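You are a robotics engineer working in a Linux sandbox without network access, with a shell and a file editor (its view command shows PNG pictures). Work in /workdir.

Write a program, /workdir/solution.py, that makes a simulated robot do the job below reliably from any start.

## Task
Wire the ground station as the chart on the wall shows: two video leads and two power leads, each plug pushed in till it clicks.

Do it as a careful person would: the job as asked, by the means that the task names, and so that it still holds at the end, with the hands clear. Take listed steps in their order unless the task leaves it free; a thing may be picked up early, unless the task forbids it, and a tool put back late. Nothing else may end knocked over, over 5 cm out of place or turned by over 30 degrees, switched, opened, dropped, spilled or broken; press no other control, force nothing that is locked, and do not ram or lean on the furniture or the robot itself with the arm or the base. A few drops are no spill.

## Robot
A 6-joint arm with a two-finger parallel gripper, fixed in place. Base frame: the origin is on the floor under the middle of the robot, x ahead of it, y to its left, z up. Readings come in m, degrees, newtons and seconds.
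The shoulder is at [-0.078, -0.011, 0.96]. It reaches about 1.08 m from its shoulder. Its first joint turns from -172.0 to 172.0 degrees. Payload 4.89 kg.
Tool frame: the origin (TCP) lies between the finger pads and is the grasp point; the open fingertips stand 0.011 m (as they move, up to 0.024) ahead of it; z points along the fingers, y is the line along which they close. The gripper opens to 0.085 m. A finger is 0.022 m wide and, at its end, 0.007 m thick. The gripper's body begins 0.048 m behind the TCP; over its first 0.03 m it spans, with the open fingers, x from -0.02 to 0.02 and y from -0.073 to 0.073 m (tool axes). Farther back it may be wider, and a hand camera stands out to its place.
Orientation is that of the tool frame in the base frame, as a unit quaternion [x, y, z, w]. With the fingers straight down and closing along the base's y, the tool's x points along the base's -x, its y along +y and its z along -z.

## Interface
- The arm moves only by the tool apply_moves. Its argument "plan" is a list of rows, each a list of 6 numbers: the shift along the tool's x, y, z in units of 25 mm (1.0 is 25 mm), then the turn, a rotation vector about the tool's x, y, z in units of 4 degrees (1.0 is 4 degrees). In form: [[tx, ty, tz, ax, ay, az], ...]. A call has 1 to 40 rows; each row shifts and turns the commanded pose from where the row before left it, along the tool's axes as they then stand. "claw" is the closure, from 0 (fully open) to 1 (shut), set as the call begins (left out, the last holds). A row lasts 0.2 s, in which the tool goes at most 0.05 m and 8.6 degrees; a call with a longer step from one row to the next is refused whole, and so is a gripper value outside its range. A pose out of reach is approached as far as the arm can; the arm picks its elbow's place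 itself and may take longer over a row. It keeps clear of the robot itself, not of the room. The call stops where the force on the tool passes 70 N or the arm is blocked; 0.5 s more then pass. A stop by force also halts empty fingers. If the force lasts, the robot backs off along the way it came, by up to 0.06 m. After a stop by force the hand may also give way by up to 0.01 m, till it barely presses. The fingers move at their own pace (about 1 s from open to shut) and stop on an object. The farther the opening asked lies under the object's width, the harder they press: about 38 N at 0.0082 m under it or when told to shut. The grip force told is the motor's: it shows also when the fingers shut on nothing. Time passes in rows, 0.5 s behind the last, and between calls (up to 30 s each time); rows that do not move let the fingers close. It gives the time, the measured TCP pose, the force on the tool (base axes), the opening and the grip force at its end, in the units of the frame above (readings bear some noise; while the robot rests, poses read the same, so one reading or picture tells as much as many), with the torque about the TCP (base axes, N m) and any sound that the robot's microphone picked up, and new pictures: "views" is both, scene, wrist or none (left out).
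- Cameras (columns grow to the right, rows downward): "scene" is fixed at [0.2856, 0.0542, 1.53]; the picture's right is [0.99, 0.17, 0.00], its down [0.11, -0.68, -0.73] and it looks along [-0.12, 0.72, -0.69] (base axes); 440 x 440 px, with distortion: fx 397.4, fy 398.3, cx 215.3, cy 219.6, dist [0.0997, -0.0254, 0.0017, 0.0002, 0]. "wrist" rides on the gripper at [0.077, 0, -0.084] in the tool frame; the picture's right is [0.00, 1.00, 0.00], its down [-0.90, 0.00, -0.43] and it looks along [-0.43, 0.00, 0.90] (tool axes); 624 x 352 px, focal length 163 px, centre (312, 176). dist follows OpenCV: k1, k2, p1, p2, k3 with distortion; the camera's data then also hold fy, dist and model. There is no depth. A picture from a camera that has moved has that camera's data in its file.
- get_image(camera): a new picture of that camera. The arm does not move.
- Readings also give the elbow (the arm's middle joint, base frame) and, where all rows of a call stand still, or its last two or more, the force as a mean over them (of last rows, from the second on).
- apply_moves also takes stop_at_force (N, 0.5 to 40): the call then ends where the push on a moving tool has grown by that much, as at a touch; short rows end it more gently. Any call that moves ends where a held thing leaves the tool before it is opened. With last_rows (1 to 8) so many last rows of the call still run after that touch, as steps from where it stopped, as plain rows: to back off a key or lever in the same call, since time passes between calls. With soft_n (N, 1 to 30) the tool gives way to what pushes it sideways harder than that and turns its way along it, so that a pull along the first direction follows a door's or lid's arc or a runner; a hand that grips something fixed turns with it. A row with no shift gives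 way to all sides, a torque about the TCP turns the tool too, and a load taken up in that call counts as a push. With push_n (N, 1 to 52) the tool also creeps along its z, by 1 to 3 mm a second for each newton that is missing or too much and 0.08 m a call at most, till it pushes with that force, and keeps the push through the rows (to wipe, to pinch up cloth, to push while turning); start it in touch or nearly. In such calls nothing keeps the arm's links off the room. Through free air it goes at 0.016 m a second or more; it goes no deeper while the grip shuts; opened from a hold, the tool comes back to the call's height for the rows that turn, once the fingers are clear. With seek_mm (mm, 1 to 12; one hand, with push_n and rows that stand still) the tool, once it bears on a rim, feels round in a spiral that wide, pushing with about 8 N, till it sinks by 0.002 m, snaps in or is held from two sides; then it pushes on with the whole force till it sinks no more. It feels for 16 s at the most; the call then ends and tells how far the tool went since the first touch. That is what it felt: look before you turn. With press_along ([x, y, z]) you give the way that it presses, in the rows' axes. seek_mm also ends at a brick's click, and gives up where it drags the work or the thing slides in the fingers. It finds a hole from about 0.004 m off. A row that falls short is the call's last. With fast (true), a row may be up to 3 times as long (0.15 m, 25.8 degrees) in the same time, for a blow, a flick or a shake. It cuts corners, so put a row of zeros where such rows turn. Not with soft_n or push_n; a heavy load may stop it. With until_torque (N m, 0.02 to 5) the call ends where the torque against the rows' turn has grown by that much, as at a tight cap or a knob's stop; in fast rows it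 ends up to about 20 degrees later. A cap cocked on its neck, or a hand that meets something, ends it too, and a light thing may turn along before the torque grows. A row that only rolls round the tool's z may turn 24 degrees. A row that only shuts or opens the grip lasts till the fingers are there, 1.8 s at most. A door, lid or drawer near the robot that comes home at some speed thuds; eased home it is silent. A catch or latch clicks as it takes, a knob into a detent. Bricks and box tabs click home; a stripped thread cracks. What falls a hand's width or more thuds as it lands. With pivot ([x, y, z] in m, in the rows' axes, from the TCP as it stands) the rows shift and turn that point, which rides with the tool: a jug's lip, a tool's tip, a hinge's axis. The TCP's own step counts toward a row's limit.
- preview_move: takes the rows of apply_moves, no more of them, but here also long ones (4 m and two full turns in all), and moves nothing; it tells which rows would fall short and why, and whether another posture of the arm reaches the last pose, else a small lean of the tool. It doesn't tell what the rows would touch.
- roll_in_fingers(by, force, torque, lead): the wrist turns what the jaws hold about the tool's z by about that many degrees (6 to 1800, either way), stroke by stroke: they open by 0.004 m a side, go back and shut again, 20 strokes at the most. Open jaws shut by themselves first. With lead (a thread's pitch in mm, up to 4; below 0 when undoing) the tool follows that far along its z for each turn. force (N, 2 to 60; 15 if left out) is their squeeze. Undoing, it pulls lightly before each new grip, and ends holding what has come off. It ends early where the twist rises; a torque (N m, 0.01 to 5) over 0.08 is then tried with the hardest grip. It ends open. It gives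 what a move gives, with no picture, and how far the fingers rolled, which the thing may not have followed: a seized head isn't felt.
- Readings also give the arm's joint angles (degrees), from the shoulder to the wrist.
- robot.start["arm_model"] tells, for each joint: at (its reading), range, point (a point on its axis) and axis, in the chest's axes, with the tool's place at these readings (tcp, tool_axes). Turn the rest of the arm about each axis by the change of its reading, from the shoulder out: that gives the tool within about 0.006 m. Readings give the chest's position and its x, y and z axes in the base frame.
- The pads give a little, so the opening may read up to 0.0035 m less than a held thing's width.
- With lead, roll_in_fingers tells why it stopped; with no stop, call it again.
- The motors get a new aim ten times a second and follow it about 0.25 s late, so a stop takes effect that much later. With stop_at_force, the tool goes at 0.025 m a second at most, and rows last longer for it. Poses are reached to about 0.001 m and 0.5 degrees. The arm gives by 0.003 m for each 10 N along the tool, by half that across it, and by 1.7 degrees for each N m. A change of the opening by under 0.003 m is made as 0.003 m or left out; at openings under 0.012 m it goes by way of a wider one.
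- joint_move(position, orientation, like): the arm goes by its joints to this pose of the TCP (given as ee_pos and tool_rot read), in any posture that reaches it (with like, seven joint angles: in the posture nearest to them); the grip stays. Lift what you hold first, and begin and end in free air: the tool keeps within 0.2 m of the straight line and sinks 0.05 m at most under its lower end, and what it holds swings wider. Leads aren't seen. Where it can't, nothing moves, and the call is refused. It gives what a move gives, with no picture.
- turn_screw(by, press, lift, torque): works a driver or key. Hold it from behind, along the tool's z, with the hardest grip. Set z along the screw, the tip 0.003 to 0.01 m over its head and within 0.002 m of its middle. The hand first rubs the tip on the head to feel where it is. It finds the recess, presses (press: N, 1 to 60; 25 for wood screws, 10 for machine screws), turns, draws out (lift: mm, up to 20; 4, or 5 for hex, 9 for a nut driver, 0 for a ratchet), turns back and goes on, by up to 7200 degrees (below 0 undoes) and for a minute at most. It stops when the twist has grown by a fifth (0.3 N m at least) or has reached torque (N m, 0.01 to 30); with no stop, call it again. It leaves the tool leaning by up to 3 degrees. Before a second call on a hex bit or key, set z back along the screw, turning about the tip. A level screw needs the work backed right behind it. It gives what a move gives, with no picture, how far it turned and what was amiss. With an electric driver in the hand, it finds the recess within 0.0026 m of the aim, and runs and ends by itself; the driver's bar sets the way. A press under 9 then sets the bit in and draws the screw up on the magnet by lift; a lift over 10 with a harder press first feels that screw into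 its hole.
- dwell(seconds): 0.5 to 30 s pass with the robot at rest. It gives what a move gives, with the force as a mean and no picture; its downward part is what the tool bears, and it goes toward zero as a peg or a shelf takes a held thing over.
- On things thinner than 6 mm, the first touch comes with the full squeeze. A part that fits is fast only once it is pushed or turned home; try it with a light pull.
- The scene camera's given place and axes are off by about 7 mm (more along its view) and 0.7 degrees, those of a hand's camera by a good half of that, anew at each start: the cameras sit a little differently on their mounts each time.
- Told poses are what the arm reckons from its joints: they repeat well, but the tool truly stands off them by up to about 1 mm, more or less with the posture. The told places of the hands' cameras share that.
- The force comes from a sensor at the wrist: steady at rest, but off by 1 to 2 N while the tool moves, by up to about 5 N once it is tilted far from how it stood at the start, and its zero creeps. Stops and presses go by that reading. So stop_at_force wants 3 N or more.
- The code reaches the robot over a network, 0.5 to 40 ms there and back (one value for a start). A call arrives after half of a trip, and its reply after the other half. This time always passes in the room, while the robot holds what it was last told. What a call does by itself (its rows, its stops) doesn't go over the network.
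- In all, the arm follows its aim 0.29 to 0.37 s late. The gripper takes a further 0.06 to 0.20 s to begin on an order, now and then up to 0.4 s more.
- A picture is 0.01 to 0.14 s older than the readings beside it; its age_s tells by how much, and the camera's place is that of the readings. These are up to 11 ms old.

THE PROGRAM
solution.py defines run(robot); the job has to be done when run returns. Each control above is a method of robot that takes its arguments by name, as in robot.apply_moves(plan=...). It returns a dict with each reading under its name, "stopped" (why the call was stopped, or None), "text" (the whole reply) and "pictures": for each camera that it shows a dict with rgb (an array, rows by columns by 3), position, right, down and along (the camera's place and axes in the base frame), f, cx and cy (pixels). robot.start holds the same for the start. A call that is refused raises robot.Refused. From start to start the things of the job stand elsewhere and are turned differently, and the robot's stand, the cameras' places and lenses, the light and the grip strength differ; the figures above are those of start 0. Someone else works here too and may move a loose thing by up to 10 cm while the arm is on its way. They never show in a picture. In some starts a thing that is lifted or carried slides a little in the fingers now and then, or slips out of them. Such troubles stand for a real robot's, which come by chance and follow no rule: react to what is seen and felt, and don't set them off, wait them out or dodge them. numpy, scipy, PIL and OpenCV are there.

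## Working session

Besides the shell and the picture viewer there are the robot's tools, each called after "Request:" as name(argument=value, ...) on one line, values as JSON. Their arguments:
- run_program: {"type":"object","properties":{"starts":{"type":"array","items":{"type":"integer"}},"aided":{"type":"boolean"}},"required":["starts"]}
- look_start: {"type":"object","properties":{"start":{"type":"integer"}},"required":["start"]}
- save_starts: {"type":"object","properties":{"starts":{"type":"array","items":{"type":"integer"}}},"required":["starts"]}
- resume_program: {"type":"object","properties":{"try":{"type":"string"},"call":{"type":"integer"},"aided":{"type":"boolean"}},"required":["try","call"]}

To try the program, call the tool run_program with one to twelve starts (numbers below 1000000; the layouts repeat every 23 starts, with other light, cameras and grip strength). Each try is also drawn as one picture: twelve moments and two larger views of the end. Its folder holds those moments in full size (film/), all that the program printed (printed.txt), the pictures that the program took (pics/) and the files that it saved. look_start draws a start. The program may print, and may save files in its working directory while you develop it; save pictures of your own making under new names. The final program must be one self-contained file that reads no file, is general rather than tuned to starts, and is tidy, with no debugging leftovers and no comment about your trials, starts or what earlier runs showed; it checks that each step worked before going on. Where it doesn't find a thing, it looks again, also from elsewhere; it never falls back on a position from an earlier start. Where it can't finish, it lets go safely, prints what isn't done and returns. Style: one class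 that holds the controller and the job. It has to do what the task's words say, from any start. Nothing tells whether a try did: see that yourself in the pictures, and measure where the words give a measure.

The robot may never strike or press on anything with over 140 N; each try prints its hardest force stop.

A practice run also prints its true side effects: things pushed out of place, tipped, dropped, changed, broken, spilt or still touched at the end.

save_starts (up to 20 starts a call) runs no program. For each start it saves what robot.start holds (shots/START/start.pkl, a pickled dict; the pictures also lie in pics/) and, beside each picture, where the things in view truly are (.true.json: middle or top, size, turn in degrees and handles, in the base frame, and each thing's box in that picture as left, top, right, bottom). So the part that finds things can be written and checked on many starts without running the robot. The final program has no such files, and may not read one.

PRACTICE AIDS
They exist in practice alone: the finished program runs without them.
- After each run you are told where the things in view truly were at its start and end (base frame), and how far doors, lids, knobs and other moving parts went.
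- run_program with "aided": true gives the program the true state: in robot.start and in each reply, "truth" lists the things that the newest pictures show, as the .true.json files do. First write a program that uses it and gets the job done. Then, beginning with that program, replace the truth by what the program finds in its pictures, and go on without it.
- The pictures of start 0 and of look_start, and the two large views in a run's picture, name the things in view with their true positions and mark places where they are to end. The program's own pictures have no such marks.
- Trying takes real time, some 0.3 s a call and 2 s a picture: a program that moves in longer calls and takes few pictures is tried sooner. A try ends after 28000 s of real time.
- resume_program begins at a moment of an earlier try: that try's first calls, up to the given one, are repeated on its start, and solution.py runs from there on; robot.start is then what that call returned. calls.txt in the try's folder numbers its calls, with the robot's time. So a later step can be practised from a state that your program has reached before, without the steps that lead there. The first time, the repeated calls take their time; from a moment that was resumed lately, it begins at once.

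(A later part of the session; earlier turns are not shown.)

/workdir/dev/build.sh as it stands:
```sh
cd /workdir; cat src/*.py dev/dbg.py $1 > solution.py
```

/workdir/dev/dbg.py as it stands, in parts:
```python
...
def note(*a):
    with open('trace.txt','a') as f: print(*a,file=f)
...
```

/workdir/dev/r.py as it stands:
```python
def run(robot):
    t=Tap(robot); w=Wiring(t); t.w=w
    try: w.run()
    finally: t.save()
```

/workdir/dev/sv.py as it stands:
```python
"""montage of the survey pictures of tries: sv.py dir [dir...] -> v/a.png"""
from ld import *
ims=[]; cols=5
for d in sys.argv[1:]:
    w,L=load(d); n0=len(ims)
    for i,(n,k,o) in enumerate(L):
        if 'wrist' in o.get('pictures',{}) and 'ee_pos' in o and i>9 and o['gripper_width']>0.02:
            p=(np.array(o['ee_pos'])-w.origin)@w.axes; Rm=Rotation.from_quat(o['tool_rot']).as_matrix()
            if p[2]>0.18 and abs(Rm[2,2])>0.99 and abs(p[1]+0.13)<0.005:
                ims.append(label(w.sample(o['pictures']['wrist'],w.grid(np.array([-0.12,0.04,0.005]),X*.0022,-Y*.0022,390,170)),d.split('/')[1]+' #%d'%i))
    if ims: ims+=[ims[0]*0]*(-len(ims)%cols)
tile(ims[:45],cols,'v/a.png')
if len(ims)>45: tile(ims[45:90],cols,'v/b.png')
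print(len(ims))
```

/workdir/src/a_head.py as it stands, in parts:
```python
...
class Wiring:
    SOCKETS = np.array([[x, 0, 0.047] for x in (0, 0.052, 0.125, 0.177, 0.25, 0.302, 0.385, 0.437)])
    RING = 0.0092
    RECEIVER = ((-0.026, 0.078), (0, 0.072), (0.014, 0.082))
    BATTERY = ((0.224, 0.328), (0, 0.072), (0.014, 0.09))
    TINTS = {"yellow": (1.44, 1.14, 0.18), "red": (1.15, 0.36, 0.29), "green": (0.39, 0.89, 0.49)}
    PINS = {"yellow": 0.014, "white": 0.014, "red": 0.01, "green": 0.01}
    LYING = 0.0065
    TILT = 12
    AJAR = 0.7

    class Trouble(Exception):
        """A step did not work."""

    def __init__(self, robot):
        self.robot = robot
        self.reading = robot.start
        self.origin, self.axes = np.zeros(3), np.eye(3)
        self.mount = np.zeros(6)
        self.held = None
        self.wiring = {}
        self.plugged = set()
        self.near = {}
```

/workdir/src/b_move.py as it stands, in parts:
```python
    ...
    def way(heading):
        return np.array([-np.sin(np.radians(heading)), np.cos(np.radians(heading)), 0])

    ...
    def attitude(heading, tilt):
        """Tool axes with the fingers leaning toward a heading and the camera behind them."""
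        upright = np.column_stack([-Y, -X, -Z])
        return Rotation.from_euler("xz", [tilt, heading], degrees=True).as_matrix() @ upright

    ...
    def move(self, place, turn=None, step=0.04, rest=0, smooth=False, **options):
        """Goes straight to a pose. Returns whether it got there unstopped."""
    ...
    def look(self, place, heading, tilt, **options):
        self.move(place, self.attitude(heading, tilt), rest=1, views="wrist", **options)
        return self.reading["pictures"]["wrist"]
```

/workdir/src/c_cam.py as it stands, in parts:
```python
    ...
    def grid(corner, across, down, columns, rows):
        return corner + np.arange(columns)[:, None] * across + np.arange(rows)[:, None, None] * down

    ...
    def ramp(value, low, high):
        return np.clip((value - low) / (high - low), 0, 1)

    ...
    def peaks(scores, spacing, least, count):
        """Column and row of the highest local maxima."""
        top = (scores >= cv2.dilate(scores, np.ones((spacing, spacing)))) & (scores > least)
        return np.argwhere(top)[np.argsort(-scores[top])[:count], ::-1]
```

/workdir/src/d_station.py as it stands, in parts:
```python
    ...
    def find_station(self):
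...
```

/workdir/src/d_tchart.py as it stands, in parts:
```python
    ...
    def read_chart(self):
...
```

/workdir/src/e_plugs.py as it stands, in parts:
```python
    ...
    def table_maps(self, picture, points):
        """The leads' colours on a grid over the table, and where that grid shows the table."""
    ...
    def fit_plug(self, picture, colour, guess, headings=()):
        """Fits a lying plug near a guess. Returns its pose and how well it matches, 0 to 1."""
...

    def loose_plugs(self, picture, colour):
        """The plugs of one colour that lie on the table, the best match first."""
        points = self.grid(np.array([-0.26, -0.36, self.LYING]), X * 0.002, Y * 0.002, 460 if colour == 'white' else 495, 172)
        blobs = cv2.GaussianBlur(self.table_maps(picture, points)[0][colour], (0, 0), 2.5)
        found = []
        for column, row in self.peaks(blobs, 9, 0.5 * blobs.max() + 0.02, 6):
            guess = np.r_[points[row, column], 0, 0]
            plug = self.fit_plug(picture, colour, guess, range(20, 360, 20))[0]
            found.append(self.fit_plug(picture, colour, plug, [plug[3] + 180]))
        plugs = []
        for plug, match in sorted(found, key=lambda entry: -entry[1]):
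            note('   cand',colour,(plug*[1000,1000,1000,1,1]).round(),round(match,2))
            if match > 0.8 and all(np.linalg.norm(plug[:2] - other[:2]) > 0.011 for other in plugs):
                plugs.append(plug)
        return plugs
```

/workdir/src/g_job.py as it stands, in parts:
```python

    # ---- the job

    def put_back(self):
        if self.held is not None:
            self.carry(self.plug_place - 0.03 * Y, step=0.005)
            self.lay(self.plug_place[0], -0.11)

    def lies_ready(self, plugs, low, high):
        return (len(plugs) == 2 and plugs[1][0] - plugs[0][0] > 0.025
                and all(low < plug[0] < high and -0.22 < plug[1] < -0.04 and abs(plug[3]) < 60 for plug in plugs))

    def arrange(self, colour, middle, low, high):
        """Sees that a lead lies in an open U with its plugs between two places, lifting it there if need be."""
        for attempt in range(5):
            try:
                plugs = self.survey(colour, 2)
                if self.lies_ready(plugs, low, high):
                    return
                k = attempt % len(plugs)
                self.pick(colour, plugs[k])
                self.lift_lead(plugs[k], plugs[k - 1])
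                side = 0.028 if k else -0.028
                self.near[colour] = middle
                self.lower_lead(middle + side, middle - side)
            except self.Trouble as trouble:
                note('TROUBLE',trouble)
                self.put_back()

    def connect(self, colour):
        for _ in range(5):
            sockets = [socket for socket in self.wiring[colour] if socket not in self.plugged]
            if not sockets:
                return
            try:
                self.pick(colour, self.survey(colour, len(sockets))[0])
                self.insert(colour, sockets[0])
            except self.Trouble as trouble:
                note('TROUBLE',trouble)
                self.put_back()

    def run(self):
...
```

View /workdir/v/wrist.png

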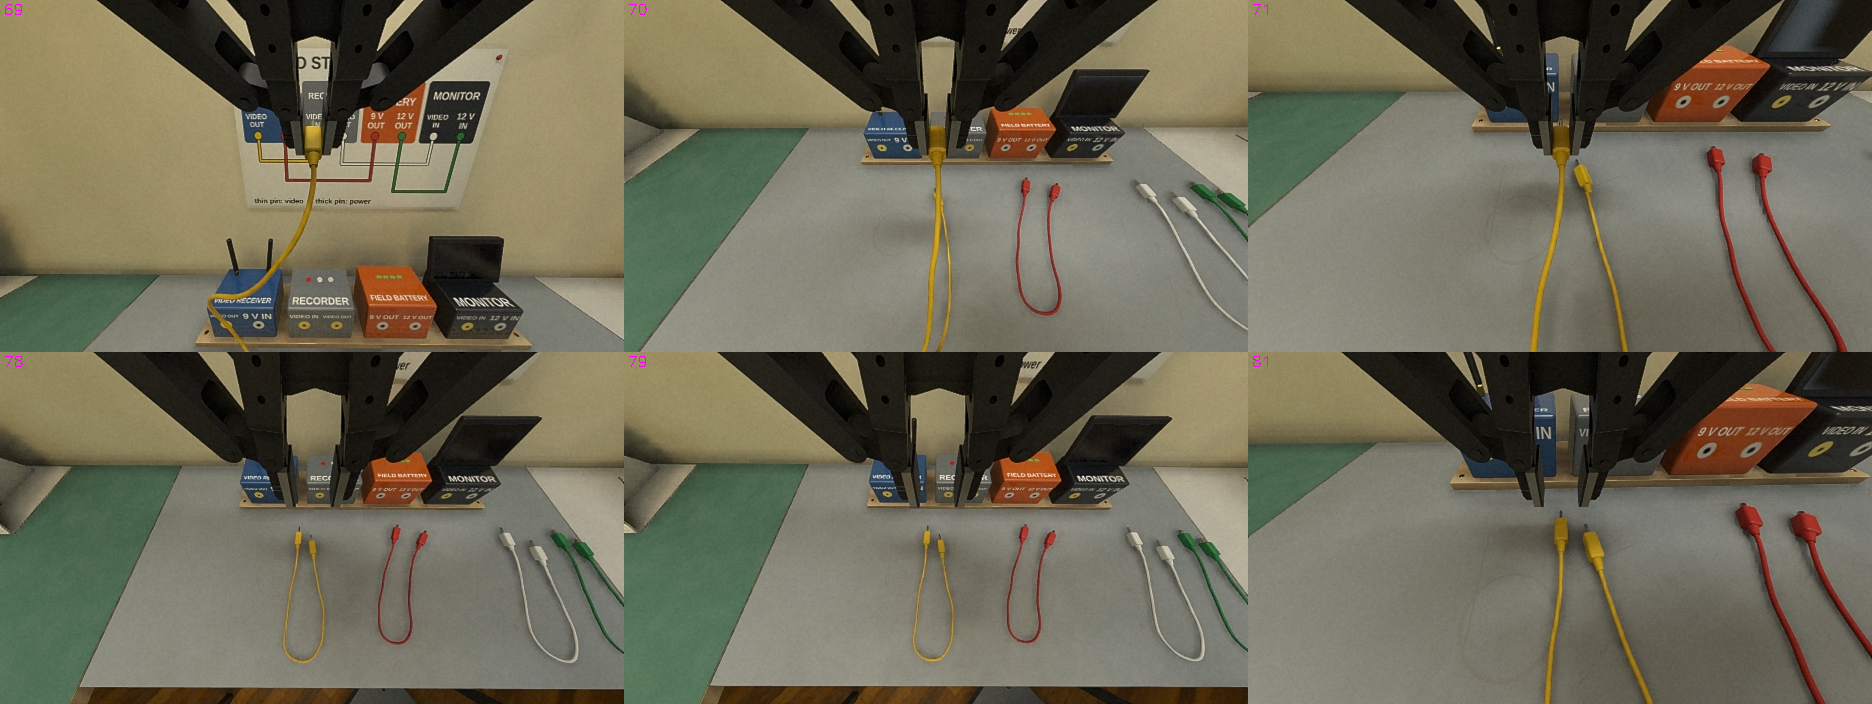

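```bash
cd /workdir && python3 - <<'E'
s=open('src/a_head.py').read()
s=s.replace("    AJAR = 0.7\n","    AJAR, SPREAD = 0.7, 0.42\n")
open('src/a_head.py','w').write(s)

s=open('src/e_plugs.py').read()
a=s.index('    def loose_plugs(')
s=s[:a]+'''    def table_grid(self, colour):
        """Points over the part of the table where a lead can be told from its ground."""
        columns = 460 if colour == "white" else 495
        return self.grid(np.array([-0.26, -0.36, self.LYING]), X * 0.002, Y * 0.002, columns, 172)

    def loose_plugs(self, picture, colour):
        """The plugs of one colour that lie on the table, the best match first."""
        points = self.table_grid(colour)
        blobs = cv2.GaussianBlur(self.table_maps(picture, points)[0][colour], (0, 0), 2.5)
        found = []
        for column, row in self.peaks(blobs, 9, 0.5 * blobs.max() + 0.02, 6):
            guess = np.r_[points[row, column], 0, 0]
            plug = self.fit_plug(picture, colour, guess, range(20, 360, 20))[0]
            found.append(self.fit_plug(picture, colour, plug, [plug[3] + 180]))
        plugs = []
        for plug, match in sorted(found, key=lambda entry: -entry[1]):
            note('   cand',colour,(plug*[1000,1000,1000,1,1]).round(),round(match,2))
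            if match > 0.8 and all(np.linalg.norm(plug[:2] - other[:2]) > 0.011 for other in plugs):
                plugs.append(plug)
        return plugs

    def free_cable(self, picture, colour, liking):
        """The pose of a bit of the lead's cable with room beside it, by a liking for places."""
        points = self.table_grid(colour) - (self.LYING - 0.002) * Z
        maps, table = self.table_maps(picture, points)
        crowd = sum(maps.values()) + ~table
        offsets = self.grid(-0.028 * (X + Y), X * 0.002, Y * 0.002, 29, 29)
        headings = np.arange(-80, 100, 10)
        scores = []
        for heading in headings:
            along, across = np.abs(offsets @ self.way(heading)), np.abs(offsets @ self.way(heading + 90))
            line = (along < 0.016) * self.ramp(across, 0.002, 0.0005)
            sides = (along < 0.016) * (across > 0.005) * (across < 0.022)
            own = cv2.filter2D(maps[colour], -1, line / line.sum())
            scores.append(own - 4 * cv2.filter2D(crowd, -1, sides / sides.sum()))
        scores = np.array(scores) * (points[..., 1] < -0.07)
        worth = np.where(scores > 0.25, scores + liking(points), -np.inf)
        if np.isinf(worth.max()):
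            return None
        k, row, column = np.unravel_index(worth.argmax(), worth.shape)
        return np.r_[points[row, column], headings[k], 0]
'''
open('src/e_plugs.py','w').write(s)

open('src/f_hand.py','w').write('''
    # ---- handling leads

    def overviews(self, colour):
        """Pictures of the table, first from over the lead's last known place."""
        if self.place[2] < 0.1:
            self.move(self.place * [1, 1, 0] + 0.11 * Z)
        near = np.clip(self.near.get(colour, 0.22), 0.1, 0.58)
        for place in ([near, -0.13, 0.24], [0.1, -0.11, 0.2], [0.5, -0.11, 0.2], [0.3, -0.22, 0.25]):
            yield self.look(place, 0, 0, claw=self.AJAR)

    def survey(self, colour, count):
        """The lead's loose plugs from left to right."""
        plugs = []
        for picture in self.overviews(colour):
            for plug in self.loose_plugs(picture, colour):
                if all(np.linalg.norm(plug[:2] - other[:2]) > 0.011 for other in plugs):
                    plugs.append(plug)
            if len(plugs) >= count:
                break
        note('SURVEY',colour,[(p*[1000,1000,1000,1,1]).round()[[0,1,3]] for p in plugs])
        if plugs:
            self.near[colour] = plugs[0][0]
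        return sorted(plugs[:count], key=lambda plug: plug[0])

    def grip_pose(self, thing):
        turn = self.attitude(thing[3], self.TILT)
        tips = thing[:3] * [1, 1, 0] - 0.002 * self.way(thing[3]) + 0.0037 * Z
        return tips - 0.024 * turn[:, 2], turn

    def hover(self, thing):
        """Brings the open fingers over a lying thing. Returns a picture of it."""
        above, turn = self.grip_pose(thing)
        self.move(above + 0.09 * Z, turn, claw=self.AJAR)
        return self.look(above + 0.05 * Z, thing[3], self.TILT)

    def pick(self, colour, plug):
        """Takes a lying plug by its sides and lifts it. What lies under a finger is wiped aside."""
        for _ in range(4):
            guess = plug
            plug, match = self.fit_plug(self.hover(guess), colour, guess, [guess[3] + 180])
            note('   close',colour,(plug*[1000,1000,1000,1,1]).round(1),round(match,2))
            if match < 0.7:
                raise self.Trouble(f"the {colour} plug is not where it was")
            if np.linalg.norm(plug[:2] - guess[:2]) > 0.008 or self.way(plug[3]) @ self.way(guess[3]) < 0.97:
                continue
            place, turn = self.grip_pose(plug)
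            self.move(place + 0.018 * Z, turn, step=0.02, stop_at_force=10 if plug[1] > -0.05 else None)
            if self.move(place, turn, step=0.005, stop_at_force=6) or self.place[2] < place[2] + 0.003:
                self.move(self.place, claw=1, rest=2, views="wrist")
                if not 0.0105 < self.reading["gripper_width"] < 0.015:
                    self.let_go()
                    raise self.Trouble(f"the {colour} plug was not gripped")
                self.held = (plug[:3] - self.place) @ self.turn * [1, 0, 1]
                self.move(self.place + 0.04 * Z, step=0.015)
                return plug
            note('TROUBLE blocked')
            if self.place[2] > place[2] + 0.025:
                break
            self.move(self.place - 0.004 * Z, step=0.001, rest=2, claw=self.SPREAD)
            self.move(self.place + 0.04 * Z)
        raise self.Trouble(f"something is in the way of the {colour} plug")

    def carry(self, place, heading=0, pitch=0, **options):
        """Takes the middle of the held plug to a place."""
        turn = self.attitude(heading, self.TILT + pitch)
        free = self.move(place - turn @ self.held, turn, **{"step": 0.025, **options})
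        if self.reading["gripper_width"] < 0.009:
            self.held = None
            raise self.Trouble("the plug slipped out of the fingers")
        return free

    @property
    def plug_place(self):
        return self.place + self.turn @ self.held

    def let_go(self, claw=AJAR):
        self.held = None
        self.move(self.place, claw=claw, rest=2)
        self.move(self.place + 0.014 * self.turn[:, 0] * [1, 1, 0] + 0.02 * Z, step=0.01)
        self.move(self.place + 0.03 * Z)

    def lay(self, x, y):
        self.carry([x, y, self.LYING + 0.016], step=0.015)
        self.carry([x, y, self.LYING + 0.0005], step=0.004, stop_at_force=5)
        self.let_go(self.SPREAD)

    def lift_lead(self, plug, other):
        """Peels the held plug's lead off the table, so high that other loops slide off its end."""
        self.carry((plug[:3] + other[:3]) / 2 - 0.08 * self.way(plug[3]) + 0.19 * Z, plug[3], 10, step=0.02)
        above = np.array([max(other[0], 0.02), np.clip(other[1] + 0.02, -0.13, -0.07), 0])
        self.carry(above + 0.38 * Z, 0, 48, step=0.02)
        self.carry(above + 0.56 * Z, 0, 48, step=0.012, smooth=True, views="wrist")

    def lower_lead(self, x, other_x):
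        """Lands the hanging plug and lays the lead behind it in a U."""
        self.carry([other_x, -0.07, 0.5], 0, 48, step=0.012, smooth=True)
        self.carry([other_x, -0.015, 0.437], 0, 48, step=0.008, smooth=True)
        self.carry([other_x, -0.015, 0.4], 0, 48, step=0.0015)
        self.carry([other_x, -0.045, 0.34], 0, 35, step=0.012)
        self.carry([(x + other_x) / 2, -0.15, 0.19], step=0.02)
        self.carry([x, -0.125, 0.08], step=0.02, views="wrist")
        self.lay(x, -0.085)

    def shift_lead(self, colour, plugs, k, middle):
        """Lifts a lead by one of its plugs and lays it with both plugs about a place."""
        self.lift_lead(self.pick(colour, plugs[k]), plugs[k - 1])
        side = 0.034 if k or self.near[colour] > plugs[k][0] and len(plugs) > 2 else -0.034
        self.near[colour] = middle
        self.lower_lead(middle + side, middle - side)

    def shake_out(self, colour, middle):
        """Takes a lead by its cable and lays it anew, for when its plugs cannot be taken."""
        anchors = [self.SOCKETS[socket] for socket in self.wiring[colour] if socket in self.plugged]

        def liking(points):
            return 3 * np.linalg.norm(points - anchors[0], axis=-1) if anchors else 3 * points[..., 1]

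        found = (self.free_cable(picture, colour, liking) for picture in self.overviews(colour))
        guess = next((cable for cable in found if cable is not None), None)
        cable = None if guess is None else self.free_cable(
            self.hover(guess), colour, lambda points: -20 * np.linalg.norm(points - guess[:3], axis=-1))
        note('CABLE',guess,cable)
        if cable is None:
            raise self.Trouble(f"the {colour} lead was not found")
        place, turn = self.grip_pose(cable)
        self.move(place + 0.03 * Z, turn)
        self.move(place - 0.003 * Z, turn, step=0.004, stop_at_force=4)
        self.move(self.place + 0.0005 * Z, claw=1, rest=4, views="wrist")
        self.near[colour] = middle
        if anchors:
            self.move(self.place + 0.09 * Z, step=0.005, stop_at_force=4)
            self.move([anchors[0][0] + 0.2, -0.24, 0.1], self.attitude(0, self.TILT), step=0.005, stop_at_force=4)
            self.move(self.place * [1, 1, 0] + 0.035 * Z, step=0.005, stop_at_force=4)
        else:
            self.move(self.place + 0.1 * Z, step=0.02)
            self.move([max(self.place[0], 0.02), -0.12, 0.5], self.attitude(0, 60), step=0.015, views="wrist")
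            self.move([middle + 0.03, -0.08, 0.44], step=0.012, smooth=True)
            self.move([middle - 0.03, -0.24, 0.04], self.attitude(0, self.TILT), step=0.015)
        self.let_go()

    def insert(self, colour, socket):
        """Pushes the held plug into a socket till it clicks."""
        pin = self.PINS[colour]
        mouth = self.SOCKETS[socket] - (0.014 + pin) * Y - 0.0005 * Z
        self.carry(mouth - 0.05 * Y + 0.04 * Z, views="wrist")
        for rise in (0, 0.003, -0.003, 0.006, -0.006):
            aim = mouth + rise * Z
            self.carry(aim - 0.007 * Y, step=0.015)
            self.carry(aim - 0.004 * Y, rest=1, views="wrist")
            note('   aim err',((self.plug_place-aim)*1000).round(1))
            self.carry(aim + 0.007 * Y, step=0.002, stop_at_force=12)
            note('   depth',((self.plug_place-mouth)*1000).round(1))
            if (self.plug_place - mouth)[1] > 0.003:
                break
            note('TROUBLE missed')
            self.carry(aim - 0.005 * Y, step=0.005)
        else:
            raise self.Trouble(f"the {colour} plug does not enter its socket")
        for force in (24, 32, 40):
            if "snap" not in str(self.reading.get("heard")):
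                self.carry(self.plug_place + (pin + force / 3000 - (self.plug_place - mouth)[1]) * Y, step=0.002,
                           stop_at_force=force)
                note('   depth',((self.plug_place-mouth)*1000).round(1))
        if "snap" not in str(self.reading.get("heard")):
            raise self.Trouble(f"the {colour} plug did not click")
        self.plugged.add(socket)
        self.let_go()
'''.replace(" or self.near[colour] > plugs[k][0] and len(plugs) > 2","").replace(", stop_at_force=10 if plug[1] > -0.05 else None",""))

open('src/g_job.py','w').write('''
    # ---- the job

    def put_back(self):
        if self.held is not None:
            self.carry(self.plug_place - 0.03 * Y, step=0.005)
            self.lay(self.plug_place[0], -0.11)

    def lies_ready(self, plugs, low, high):
        return (len(plugs) == 2 and plugs[1][0] - plugs[0][0] > 0.015
                and all(low < plug[0] < high and -0.22 < plug[1] < -0.04 and abs(plug[3]) < 60 for plug in plugs))

    def attend(self, colour, middle, low, high, connect):
        """Gets a lead to lie in an open U between two places and, if asked, plugs it in."""
        failures = 0
        for _ in range(10):
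            sockets = [socket for socket in self.wiring[colour] if socket not in self.plugged]
            if not sockets:
                return
            try:
                plugs = self.survey(colour, len(sockets))
                ready = len(sockets) == 1 or self.lies_ready(plugs, low, high)
                if ready and not connect:
                    return
                if not plugs or failures >= 3:
                    failures = 0
                    self.shake_out(colour, middle)
                elif ready and (failures < 2 or len(sockets) == 1):
                    self.pick(colour, plugs[0])
                    self.insert(colour, sockets[0])
                else:
                    self.shift_lead(colour, plugs, -((failures + ready) % 2) % len(plugs), middle)
                failures = 0
            except self.Trouble as trouble:
                note('TROUBLE',trouble)
                failures += 1
                self.put_back()

    def run(self):
        self.find_station()
        self.read_chart()
        first, second, third, fourth = sorted(self.wiring, key=self.wiring.get)
        self.attend(third, 0.545, 0.46, 0.62, connect=False)
        self.attend(fourth, 0.652, 0.57, 0.72, connect=False)
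        for colour, places in ((first, (0.11, 0.02, 0.2)), (second, (0.3, 0.18, 0.42)),
                               (third, (0.44, 0.3, 0.62)), (fourth, (0.54, 0.43, 0.72))):
            self.attend(colour, *places, connect=True)
        self.look([0.22, -0.13, 0.2], 0, 0, claw=0)
        print(sorted(self.plugged))
''')
E
sh dev/build.sh dev/r.py; python3 -c "import solution"
```

```text
(no output)
```

Request:
run_program(starts=[0,1,3,5,8,12,13,14,15,17,18,20], aided=true)

```text
start 0: the program ran to its end; ended at 382 s after 198 calls; force stops 0; side effects: none; picture: runs/014_start0/film.png
truly, at the start (base frame, m): yellow video lead middle [0.272, 0.506, 0.743]; yellow video plug middle [0.332, 0.609, 0.746], turned -41.0 degrees; yellow video plug middle [0.366, 0.579, 0.746], turned -41.0 degrees; white video lead middle [0.042, 0.734, 0.743]; white video plug middle [0.15, 0.783, 0.746], turned -77.0 degrees; white video plug middle [0.16, 0.738, 0.746], turned -77.0 degrees; red power lead middle [0.114, 0.629, 0.743]; red power plug middle [0.222, 0.675, 0.746], turned -78.0 degrees; red power plug middle [0.231, 0.63, 0.746], turned -78.0 degrees; green power lead middle [-0.048, 0.815, 0.743]; green power plug middle [0.046, 0.883, 0.746], turned -66.0 degrees; green power plug middle [0.065, 0.841, 0.746], turned -66.0 degrees
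truly, at the end (base frame, m): yellow video lead middle [0.082, 0.76, 0.763]; yellow video plug middle [0.117, 0.883, 0.786], turned -45.0 degrees; yellow video plug middle [0.206, 0.794, 0.786], turned -45.0 degrees; white video lead middle [0.244, 0.612, 0.763]; white video plug middle [0.243, 0.757, 0.786], turned -45.0 degrees; white video plug middle [0.39, 0.61, 0.786], turned -45.0 degrees; red power lead middle [0.15, 0.703, 0.764]; red power plug middle [0.153, 0.844, 0.786], turned -45.0 degrees; red power plug middle [0.292, 0.704, 0.786], turned -45.0 degrees; green power lead middle [0.301, 0.543, 0.763]; green power plug middle [0.329, 0.667, 0.786], turned -45.0 degrees; green power plug middle [0.425, 0.572, 0.786], turned -45.0 degrees
truly, parts that move: brown carton left top flap turns from 90 (shut) to 0 (open) degrees: 0 at the start, 0 to 0 on the way, 0 at the end
[0, 1, 2, 3, 4, 5, 6, 7]

start 1: the program ran to its end; ended at 427 s after 220 calls; force stops 0; side effects: none; picture: runs/014_start1/film.png
truly, at the start (base frame, m): yellow video lead middle [0.246, 0.452, 0.744]; yellow video plug middle [0.358, 0.496, 0.746], turned -80.0 degrees; yellow video plug middle [0.363, 0.45, 0.746], turned -79.0 degrees; white video lead middle [0.146, 0.588, 0.743]; white video plug middle [0.166, 0.705, 0.746], turned -21.0 degrees; white video plug middle [0.209, 0.689, 0.746], turned -21.0 degrees; red power lead middle [0.178, 0.455, 0.743]; red power plug middle [0.19, 0.573, 0.746], turned -17.0 degrees; red power plug middle [0.232, 0.556, 0.747], turned -17.0 degrees; green power lead middle [0.044, 0.646, 0.743]; green power plug middle [0.079, 0.757, 0.746], turned -29.0 degrees; green power plug middle [0.119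, 0.735, 0.746], turned -29.0 degrees; address label middle [0.542, 0.09, 0.815], turned -45.0 degrees; label feeder middle [0.569, 0.117, 0.777], turned -45.0 degrees; wheel box middle [0.459, 0.013, 0.755], turned -40.0 degrees
truly, at the end (base frame, m): yellow video lead middle [0.117, 0.726, 0.763]; yellow video plug middle [0.153, 0.847, 0.786], turned -45.0 degrees; yellow video plug middle [0.241, 0.759, 0.786], turned -45.0 degrees; white video lead middle [0.28, 0.576, 0.763]; white video plug middle [0.278, 0.722, 0.786], turned -45.0 degrees; white video plug middle [0.425, 0.575, 0.786], turned -45.0 degrees; red power lead middle [0.192, 0.669, 0.773]; red power plug middle [0.188, 0.809, 0.786], turned 135.0 degrees; red power plug middle [0.328, 0.669, 0.786], turned -97.0 degrees; green power lead middle [0.336, 0.508, 0.763]; green power plug middle [0.365, 0.632, 0.786], turned -45.0 degrees; green power plug middle [0.46, 0.537, 0.786], turned -45.0 degrees
[0, 1, 2, 3, 4, 5, 6, 7]

start 3: the program ran to its end; ended at 503 s after 290 calls; force stops 0; side effects: none; picture: runs/014_start3/film.png
truly, at the start (base frame, m): yellow video lead middle [0.229, 0.404, 0.743]; yellow video plug middle [0.289, 0.507, 0.746], turned -42.0 degrees; yellow video plug middle [0.324, 0.476, 0.746], turned -42.0 degrees; white video lead middle [0.136, 0.594, 0.743]; white video plug middle [0.181, 0.703, 0.746], turned -33.0 degrees; white video plug middle [0.219, 0.678, 0.746], turned -33.0 degrees; red power lead middle [0.174, 0.528, 0.743]; red power plug middle [0.24, 0.624, 0.746], turned -46.0 degrees; red power plug middle [0.272, 0.59, 0.746], turned -46.0 degrees; green power lead middle [-0.042, 0.806, 0.743]; green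 power plug middle [0.052, 0.874, 0.746], turned -66.0 degrees; green power plug middle [0.071, 0.832, 0.746], turned -66.0 degrees; address label middle [0.507, 0.125, 0.815], turned -45.0 degrees; label feeder middle [0.534, 0.152, 0.777], turned -45.0 degrees
truly, at the end (base frame, m): yellow video lead middle [0.082, 0.76, 0.763]; yellow video plug middle [0.117, 0.882, 0.786], turned -45.0 degrees; yellow video plug middle [0.206, 0.794, 0.786], turned -45.0 degrees; white video lead middle [0.244, 0.611, 0.763]; white video plug middle [0.243, 0.757, 0.786], turned -45.0 degrees; white video plug middle [0.389, 0.61, 0.786], turned -45.0 degrees; red power lead middle [0.15, 0.703, 0.764]; red power plug middle [0.153, 0.844, 0.786], turned -45.0 degrees; red power plug middle [0.292, 0.704, 0.786], turned -45.0 degrees; green power lead middle [0.301, 0.543, 0.763]; green power plug middle [0.329, 0.667, 0.786], turned -45.0 degrees; green power plug middle [0.425, 0.572, 0.786], turned -45.0 degrees
[0, 1, 2, 3, 4, 5, 6, 7]

start 5: the program ran to its end; ended at 386 s after 198 calls; force stops 0; side effects: none; picture: runs/014_start5/film.png
truly, at the start (base frame, m): yellow video lead middle [0.33, 0.492, 0.744]; yellow video plug middle [0.435, 0.552, 0.746], turned -72.0 degrees; yellow video plug middle [0.447, 0.506, 0.746], turned -71.0 degrees; white video lead middle [0.236, 0.638, 0.743]; white video plug middle [0.279, 0.748, 0.746], turned -32.0 degrees; white video plug middle [0.318, 0.724, 0.746], turned -32.0 degrees; red power lead middle [0.367, 0.553, 0.743]; red power plug middle [0.389, 0.668, 0.746], turned -25.0 degrees; red power plug middle [0.431, 0.65, 0.746], turned -22.0 degrees; green power lead middle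 [0.067, 0.771, 0.743]; green power plug middle [0.145, 0.857, 0.746], turned -54.0 degrees; green power plug middle [0.172, 0.819, 0.746], turned -54.0 degrees
truly, at the end (base frame, m): yellow video lead middle [0.188, 0.795, 0.763]; yellow video plug middle [0.223, 0.918, 0.786], turned -45.0 degrees; yellow video plug middle [0.312, 0.829, 0.786], turned -45.0 degrees; white video lead middle [0.35, 0.647, 0.763]; white video plug middle [0.349, 0.793, 0.786], turned -45.0 degrees; white video plug middle [0.496, 0.646, 0.786], turned -45.0 degrees; red power lead middle [0.256, 0.738, 0.764]; red power plug middle [0.259, 0.879, 0.786], turned -45.0 degrees; red power plug middle [0.399, 0.739, 0.786], turned -45.0 degrees; green power lead middle [0.407, 0.578, 0.763]; green power plug middle [0.435, 0.703, 0.786], turned -45.0 degrees; green power plug middle [0.531, 0.607, 0.786], turned -45.0 degrees
[0, 1, 2, 3, 4, 5, 6, 7]

start 8: the program ran to its end; ended at 375 s after 198 calls; force stops 0; side effects: none; picture: runs/014_start8/film.png
truly, at the start (base frame, m): yellow video lead middle [0.23, 0.346, 0.744]; yellow video plug middle [0.312, 0.432, 0.746], turned -53.0 degrees; yellow video plug middle [0.339, 0.394, 0.746], turned -57.0 degrees; white video lead middle [0.056, 0.623, 0.743]; white video plug middle [0.15, 0.695, 0.746], turned -64.0 degrees; white video plug middle [0.17, 0.654, 0.746], turned -64.0 degrees; red power lead middle [0.199, 0.413, 0.743]; red power plug middle [0.197, 0.53, 0.746], turned -11.0 degrees; red power plug middle [0.242, 0.521, 0.746], turned -11.0 degrees; green power lead middle [-0.018, 0.662, 0.743]; green power plug middle [0.041, 0.762, 0.746], turned -42.0 degrees; green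 power plug middle [0.076, 0.731, 0.746], turned -42.0 degrees
truly, at the end (base frame, m): yellow video lead middle [0.082, 0.689, 0.763]; yellow video plug middle [0.117, 0.812, 0.786], turned -45.0 degrees; yellow video plug middle [0.206, 0.723, 0.786], turned -45.0 degrees; white video lead middle [0.244, 0.541, 0.763]; white video plug middle [0.243, 0.687, 0.786], turned -45.0 degrees; white video plug middle [0.39, 0.54, 0.786], turned -45.0 degrees; red power lead middle [0.15, 0.632, 0.764]; red power plug middle [0.153, 0.773, 0.786], turned -45.0 degrees; red power plug middle [0.293, 0.633, 0.786], turned -45.0 degrees; green power lead middle [0.301, 0.472, 0.763]; green power plug middle [0.329, 0.597, 0.786], turned -45.0 degrees; green power plug middle [0.425, 0.501, 0.786], turned -45.0 degrees
[0, 1, 2, 3, 4, 5, 6, 7]

start 12: the program ran to its end; ended at 367 s after 198 calls; force stops 0; side effects: none; picture: runs/014_start12/film.png
truly, at the start (base frame, m): yellow video lead middle [0.39, 0.439, 0.744]; yellow video plug middle [0.47, 0.528, 0.746], turned -51.0 degrees; yellow video plug middle [0.497, 0.491, 0.746], turned -54.0 degrees; white video lead middle [0.327, 0.624, 0.744]; white video plug middle [0.412, 0.706, 0.746], turned -53.0 degrees; white video plug middle [0.437, 0.669, 0.746], turned -58.0 degrees; red power lead middle [0.386, 0.505, 0.743]; red power plug middle [0.436, 0.612, 0.746], turned -38.0 degrees; red power plug middle [0.472, 0.582, 0.746], turned -37.0 degrees; green power lead middle [0.286, 0.682, 0.744]; green power plug middle [0.302, 0.798, 0.746], turned -19.0 degrees; green power plug middle [0.345, 0.782, 0.746], turned -21.0 degrees
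truly, at the end (base frame, m): yellow video lead middle [0.294, 0.76, 0.763]; yellow video plug middle [0.329, 0.883, 0.786], turned -45.0 degrees; yellow video plug middle [0.418, 0.794, 0.786], turned -45.0 degrees; white video lead middle [0.456, 0.612, 0.763]; white video plug middle [0.455, 0.757, 0.786], turned -45.0 degrees; white video plug middle [0.602, 0.61, 0.786], turned -45.0 degrees; red power lead middle [0.362, 0.703, 0.764]; red power plug middle [0.365, 0.844, 0.786], turned -45.0 degrees; red power plug middle [0.505, 0.704, 0.786], turned -45.0 degrees; green power lead middle [0.513, 0.543, 0.763]; green power plug middle [0.541, 0.667, 0.786], turned -45.0 degrees; green power plug middle [0.637, 0.572, 0.786], turned -45.0 degrees
truly, parts that move: brown carton left top flap turns from 90 (shut) to 0 (open) degrees: 0 at the start, 0 to 0 on the way, 0 at the end
[0, 1, 2, 3, 4, 5, 6, 7]

start 13: the program ran to its end; ended at 422 s after 220 calls; force stops 0; side effects: none; picture: runs/014_start13/film.png
truly, at the start (base frame, m): yellow video lead middle [0.412, 0.453, 0.743]; yellow video plug middle [0.473, 0.555, 0.746], turned -42.0 degrees; yellow video plug middle [0.507, 0.524, 0.746], turned -42.0 degrees; white video lead middle [0.258, 0.588, 0.744]; white video plug middle [0.261, 0.7, 0.746], turned -17.0 degrees; white video plug middle [0.31, 0.701, 0.746], turned -20.0 degrees; red power lead middle [0.293, 0.558, 0.744]; red power plug middle [0.378, 0.639, 0.746], turned -56.0 degrees; red power plug middle [0.402, 0.599, 0.746], turned -58.0 degrees; green power lead middle [0.126, 0.673, 0.743]; green power plug middle [0.192, 0.768, 0.746], turned -46.0 degrees; green power plug middle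 [0.224, 0.735, 0.746], turned -46.0 degrees
truly, at the end (base frame, m): yellow video lead middle [0.224, 0.76, 0.763]; yellow video plug middle [0.259, 0.882, 0.786], turned -45.0 degrees; yellow video plug middle [0.347, 0.794, 0.786], turned -45.0 degrees; white video lead middle [0.386, 0.611, 0.763]; white video plug middle [0.384, 0.757, 0.786], turned -45.0 degrees; white video plug middle [0.531, 0.61, 0.786], turned -45.0 degrees; red power lead middle [0.291, 0.703, 0.764]; red power plug middle [0.294, 0.844, 0.786], turned -45.0 degrees; red power plug middle [0.434, 0.704, 0.786], turned -45.0 degrees; green power lead middle [0.442, 0.543, 0.763]; green power plug middle [0.471, 0.667, 0.786], turned -45.0 degrees; green power plug middle [0.566, 0.572, 0.786], turned -45.0 degrees
[0, 1, 2, 3, 4, 5, 6, 7]

start 14: the program ran to its end; ended at 433 s after 220 calls; force stops 0; side effects: none; picture: runs/014_start14/film.png
truly, at the start (base frame, m): yellow video lead middle [0.302, 0.391, 0.743]; yellow video plug middle [0.368, 0.49, 0.746], turned -45.0 degrees; yellow video plug middle [0.4, 0.458, 0.746], turned -45.0 degrees; white video lead middle [0.088, 0.573, 0.743]; white video plug middle [0.158, 0.666, 0.746], turned -44.0 degrees; white video plug middle [0.19, 0.636, 0.746], turned -52.0 degrees; red power lead middle [0.114, 0.536, 0.745]; red power plug middle [0.236, 0.569, 0.746], turned -79.0 degrees; red power plug middle [0.219, 0.52, 0.746], turned -80.0 degrees; green power lead middle [0.033, 0.61, 0.744]; green power plug middle [0.086, 0.725, 0.746], turned -29.0 degrees; green power plug middle [0.11, 0.68, 0.746], turned -27.0 degrees
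truly, at the end (base frame, m): yellow video lead middle [0.082, 0.689, 0.763]; yellow video plug middle [0.117, 0.812, 0.786], turned -45.0 degrees; yellow video plug middle [0.206, 0.723, 0.786], turned -45.0 degrees; white video lead middle [0.244, 0.541, 0.763]; white video plug middle [0.243, 0.687, 0.786], turned -45.0 degrees; white video plug middle [0.39, 0.54, 0.786], turned -45.0 degrees; red power lead middle [0.15, 0.632, 0.763]; red power plug middle [0.153, 0.773, 0.786], turned -45.0 degrees; red power plug middle [0.293, 0.633, 0.786], turned -45.0 degrees; green power lead middle [0.301, 0.472, 0.763]; green power plug middle [0.329, 0.597, 0.786], turned -45.0 degrees; green power plug middle [0.425, 0.501, 0.786], turned -45.0 degrees
truly, parts that move: brown carton left top flap turns from 90 (shut) to 0 (open) degrees: 0 at the start, 0 to 0 on the way, 0 at the end
[0, 1, 2, 3, 4, 5, 6, 7]

start 15: the program ran to its end; ended at 372 s after 198 calls; force stops 0; side effects: none; picture: runs/014_start15/film.png
truly, at the start (base frame, m): yellow video lead middle [0.175, 0.48, 0.743]; yellow video plug middle [0.278, 0.539, 0.746], turned -64.0 degrees; yellow video plug middle [0.293, 0.497, 0.746], turned -73.0 degrees; white video lead middle [0.058, 0.674, 0.743]; white video plug middle [0.154, 0.743, 0.746], turned -61.0 degrees; white video plug middle [0.174, 0.701, 0.746], turned -65.0 degrees; red power lead middle [0.161, 0.538, 0.744]; red power plug middle [0.231, 0.631, 0.746], turned -49.0 degrees; red power plug middle [0.261, 0.597, 0.746], turned -52.0 degrees; green power lead middle [0.01, 0.701, 0.744]; green power plug middle [0.056, 0.806, 0.746], turned -31.0 degrees; green power plug middle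 [0.094, 0.783, 0.746], turned -37.0 degrees
truly, at the end (base frame, m): yellow video lead middle [0.082, 0.761, 0.763]; yellow video plug middle [0.117, 0.882, 0.786], turned -45.0 degrees; yellow video plug middle [0.206, 0.794, 0.786], turned -45.0 degrees; white video lead middle [0.244, 0.612, 0.764]; white video plug middle [0.243, 0.757, 0.786], turned -45.0 degrees; white video plug middle [0.39, 0.61, 0.786], turned -45.0 degrees; red power lead middle [0.15, 0.703, 0.764]; red power plug middle [0.152, 0.844, 0.786], turned -45.0 degrees; red power plug middle [0.293, 0.704, 0.786], turned -45.0 degrees; green power lead middle [0.301, 0.543, 0.763]; green power plug middle [0.329, 0.667, 0.786], turned -45.0 degrees; green power plug middle [0.425, 0.572, 0.786], turned -45.0 degrees
[0, 1, 2, 3, 4, 5, 6, 7]

start 17: the program ran to its end; ended at 377 s after 198 calls; force stops 0; side effects: none; picture: runs/014_start17/film.png
truly, at the start (base frame, m): yellow video lead middle [0.45, 0.428, 0.743]; yellow video plug middle [0.441, 0.546, 0.746], turned -7.0 degrees; yellow video plug middle [0.486, 0.541, 0.746], turned -7.0 degrees; white video lead middle [0.231, 0.619, 0.743]; white video plug middle [0.309, 0.709, 0.746], turned -52.0 degrees; white video plug middle [0.337, 0.673, 0.746], turned -52.0 degrees; red power lead middle [0.277, 0.517, 0.743]; red power plug middle [0.333, 0.619, 0.746], turned -40.0 degrees; red power plug middle [0.368, 0.59, 0.746], turned -40.0 degrees; green power lead middle [0.171, 0.752, 0.743]; green power plug middle [0.224, 0.855, 0.746], turned -39.0 degrees; green power plug middle [0.26, 0.827, 0.746], turned -39.0 degrees; address label middle [0.648, 0.125, 0.815], turned -45.0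 degrees; gyro box middle [0.466, 0.021, 0.753], turned 52.0 degrees; wheel box middle [0.565, 0.049, 0.755], turned -40.0 degrees; label feeder middle [0.675, 0.152, 0.777], turned -45.0 degrees
truly, at the end (base frame, m): yellow video lead middle [0.224, 0.76, 0.763]; yellow video plug middle [0.259, 0.882, 0.786], turned -45.0 degrees; yellow video plug middle [0.347, 0.794, 0.786], turned -45.0 degrees; white video lead middle [0.385, 0.612, 0.763]; white video plug middle [0.384, 0.757, 0.786], turned -45.0 degrees; white video plug middle [0.531, 0.61, 0.786], turned -45.0 degrees; red power lead middle [0.291, 0.703, 0.764]; red power plug middle [0.294, 0.844, 0.786], turned -45.0 degrees; red power plug middle [0.434, 0.704, 0.786], turned -45.0 degrees; green power lead middle [0.442, 0.543, 0.763]; green power plug middle [0.471, 0.667, 0.786], turned -45.0 degrees; green power plug middle [0.566, 0.572, 0.786], turned -45.0 degrees
[0, 1, 2, 3, 4, 5, 6, 7]

start 18: the program ran to its end; ended at 377 s after 198 calls; force stops 0; side effects: none; picture: runs/014_start18/film.png
truly, at the start (base frame, m): yellow video lead middle [0.317, 0.531, 0.743]; yellow video plug middle [0.368, 0.639, 0.746], turned -36.0 degrees; yellow video plug middle [0.405, 0.612, 0.746], turned -36.0 degrees; white video lead middle [0.092, 0.692, 0.743]; white video plug middle [0.179, 0.772, 0.746], turned -59.0 degrees; white video plug middle [0.203, 0.733, 0.746], turned -59.0 degrees; red power lead middle [0.166, 0.592, 0.743]; red power plug middle [0.23, 0.689, 0.746], turned -45.0 degrees; red power plug middle [0.263, 0.657, 0.746], turned -45.0 degrees; green power lead middle [0.025, 0.788, 0.743]; green power plug middle [0.071, 0.895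, 0.746], turned -35.0 degrees; green power plug middle [0.108, 0.868, 0.746], turned -35.0 degrees; address label middle [0.507, 0.196, 0.815], turned -45.0 degrees; label feeder middle [0.534, 0.223, 0.777], turned -45.0 degrees; wheel box middle [0.424, 0.119, 0.755], turned -40.0 degrees; gyro box middle [0.325, 0.091, 0.753], turned 52.0 degrees
truly, at the end (base frame, m): yellow video lead middle [0.082, 0.831, 0.763]; yellow video plug middle [0.117, 0.953, 0.786], turned -45.0 degrees; yellow video plug middle [0.206, 0.865, 0.786], turned -45.0 degrees; white video lead middle [0.244, 0.683, 0.763]; white video plug middle [0.243, 0.828, 0.786], turned -45.0 degrees; white video plug middle [0.39, 0.681, 0.786], turned -45.0 degrees; red power lead middle [0.15, 0.774, 0.764]; red power plug middle [0.153, 0.915, 0.786], turned -45.0 degrees; red power plug middle [0.292, 0.775, 0.786], turned -45.0 degrees; green power lead middle [0.301, 0.614, 0.763]; green power plug middle [0.329, 0.738, 0.786], turned -45.0 degrees; green power plug middle [0.425, 0.643, 0.786], turned -45.0 degrees
[0, 1, 2, 3, 4, 5, 6, 7]

start 20: the program ran to its end; ended at 371 s after 198 calls; force stops 0; side effects: none; picture: runs/014_start20/film.png
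truly, at the start (base frame, m): yellow video lead middle [0.348, 0.402, 0.743]; yellow video plug middle [0.4, 0.509, 0.746], turned -37.0 degrees; yellow video plug middle [0.437, 0.481, 0.746], turned -37.0 degrees; white video lead middle [0.154, 0.547, 0.744]; white video plug middle [0.2, 0.646, 0.746], turned -38.0 degrees; white video plug middle [0.243, 0.636, 0.747], turned -38.0 degrees; red power lead middle [0.214, 0.559, 0.743]; red power plug middle [0.305, 0.633, 0.746], turned -63.0 degrees; red power plug middle [0.325, 0.592, 0.746], turned -63.0 degrees; green power lead middle [0.125, 0.632, 0.743]; green power plug middle [0.133, 0.748, 0.746], turned -14.0 degrees; green power plug middle [0.177, 0.735, 0.746], turned -16.0 degrees
truly, at the end (base frame, m): yellow video lead middle [0.153, 0.69, 0.763]; yellow video plug middle [0.188, 0.812, 0.786], turned -45.0 degrees; yellow video plug middle [0.276, 0.723, 0.786], turned -45.0 degrees; white video lead middle [0.314, 0.541, 0.763]; white video plug middle [0.313, 0.687, 0.786], turned -45.0 degrees; white video plug middle [0.46, 0.54, 0.786], turned -45.0 degrees; red power lead middle [0.221, 0.632, 0.764]; red power plug middle [0.223, 0.773, 0.786], turned -45.0 degrees; red power plug middle [0.363, 0.633, 0.786], turned -45.0 degrees; green power lead middle [0.371, 0.473, 0.763]; green power plug middle [0.4, 0.597, 0.786], turned -45.0 degrees; green power plug middle [0.495, 0.501, 0.786], turned -45.0 degrees
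truly, parts that move: brown carton left top flap turns from 90 (shut) to 0 (open) degrees: 0 at the start, 0 to 0 on the way, 0 at the end
[0, 1, 2, 3, 4, 5, 6, 7]
```

```bash
cd /workdir; cp solution.py dev/sol_014.py; for d in runs/014_*; do echo $d $(grep -c snap $d/trace.txt); grep -E "TROUBLE|SHORT|CABLE" $d/trace.txt | cut -c1-150; done; grep -E "SURVEY|TROUBLE" runs/014_start3/trace.txt | sed 's/array//g'; python3 dev/sv.py runs/014_start3 runs/014_start1
```

```text
runs/014_start0 8
runs/014_start1 8
runs/014_start12 8
runs/014_start13 8
runs/014_start14 8
runs/014_start15 8
runs/014_start17 8
runs/014_start18 8
runs/014_start20 8
runs/014_start3 8
TROUBLE missed
TROUBLE missed
TROUBLE missed
TROUBLE missed
TROUBLE missed
TROUBLE the red plug does not enter its socket
TROUBLE missed
TROUBLE missed
TROUBLE missed
TROUBLE missed
TROUBLE missed
TROUBLE the green plug does not enter its socket
runs/014_start5 8
runs/014_start8 8
      SHORT [ 29.  77. 149.]
      SHORT [ 29.  77. 329.]
      SHORT [-280.  137.  269.]
SURVEY white [([217., -86.,  11.]), ([171., -95.,  12.])]
SURVEY white [([565., -97.,  -6.]), ([509., -85.,   0.])]
SURVEY green [([-42., -63., -17.]), ([  1., -80., -19.])]
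SURVEY green [([617., -85.,  -3.]), ([662., -92.,  -5.])]
SURVEY yellow [([ 434., -155.,    2.]), ([ 388., -158.,    2.])]
SURVEY yellow [([ 119., -104.,    2.]), ([ 75., -85.,   1.])]
SURVEY yellow [([ 120., -102.,  -16.])]
SURVEY red [([ 270., -108.,   -1.]), ([ 316., -109.,   -2.])]
SURVEY red [([ 312., -105.,  -57.])]
TROUBLE missed
TROUBLE missed
TROUBLE missed
TROUBLE missed
TROUBLE missed
TROUBLE the red plug does not enter its socket
SURVEY red [([ 249., -108.,  -47.])]
SURVEY white [([565., -97.,  -6.]), ([509., -85.,   0.])]
SURVEY white [([ 428., -117.,  -60.])]
SURVEY green [([617., -85.,  -2.]), ([662., -92.,  -5.])]
TROUBLE missed
TROUBLE missed
TROUBLE missed
TROUBLE missed
TROUBLE missed
TROUBLE the green plug does not enter its socket
SURVEY green [([ 611., -101.,  -72.]), ([ 298., -109.,   23.])]
SURVEY green [([574., -85.,   1.]), ([521., -86.,   5.])]
SURVEY green [([567., -81., -56.])]
35
```

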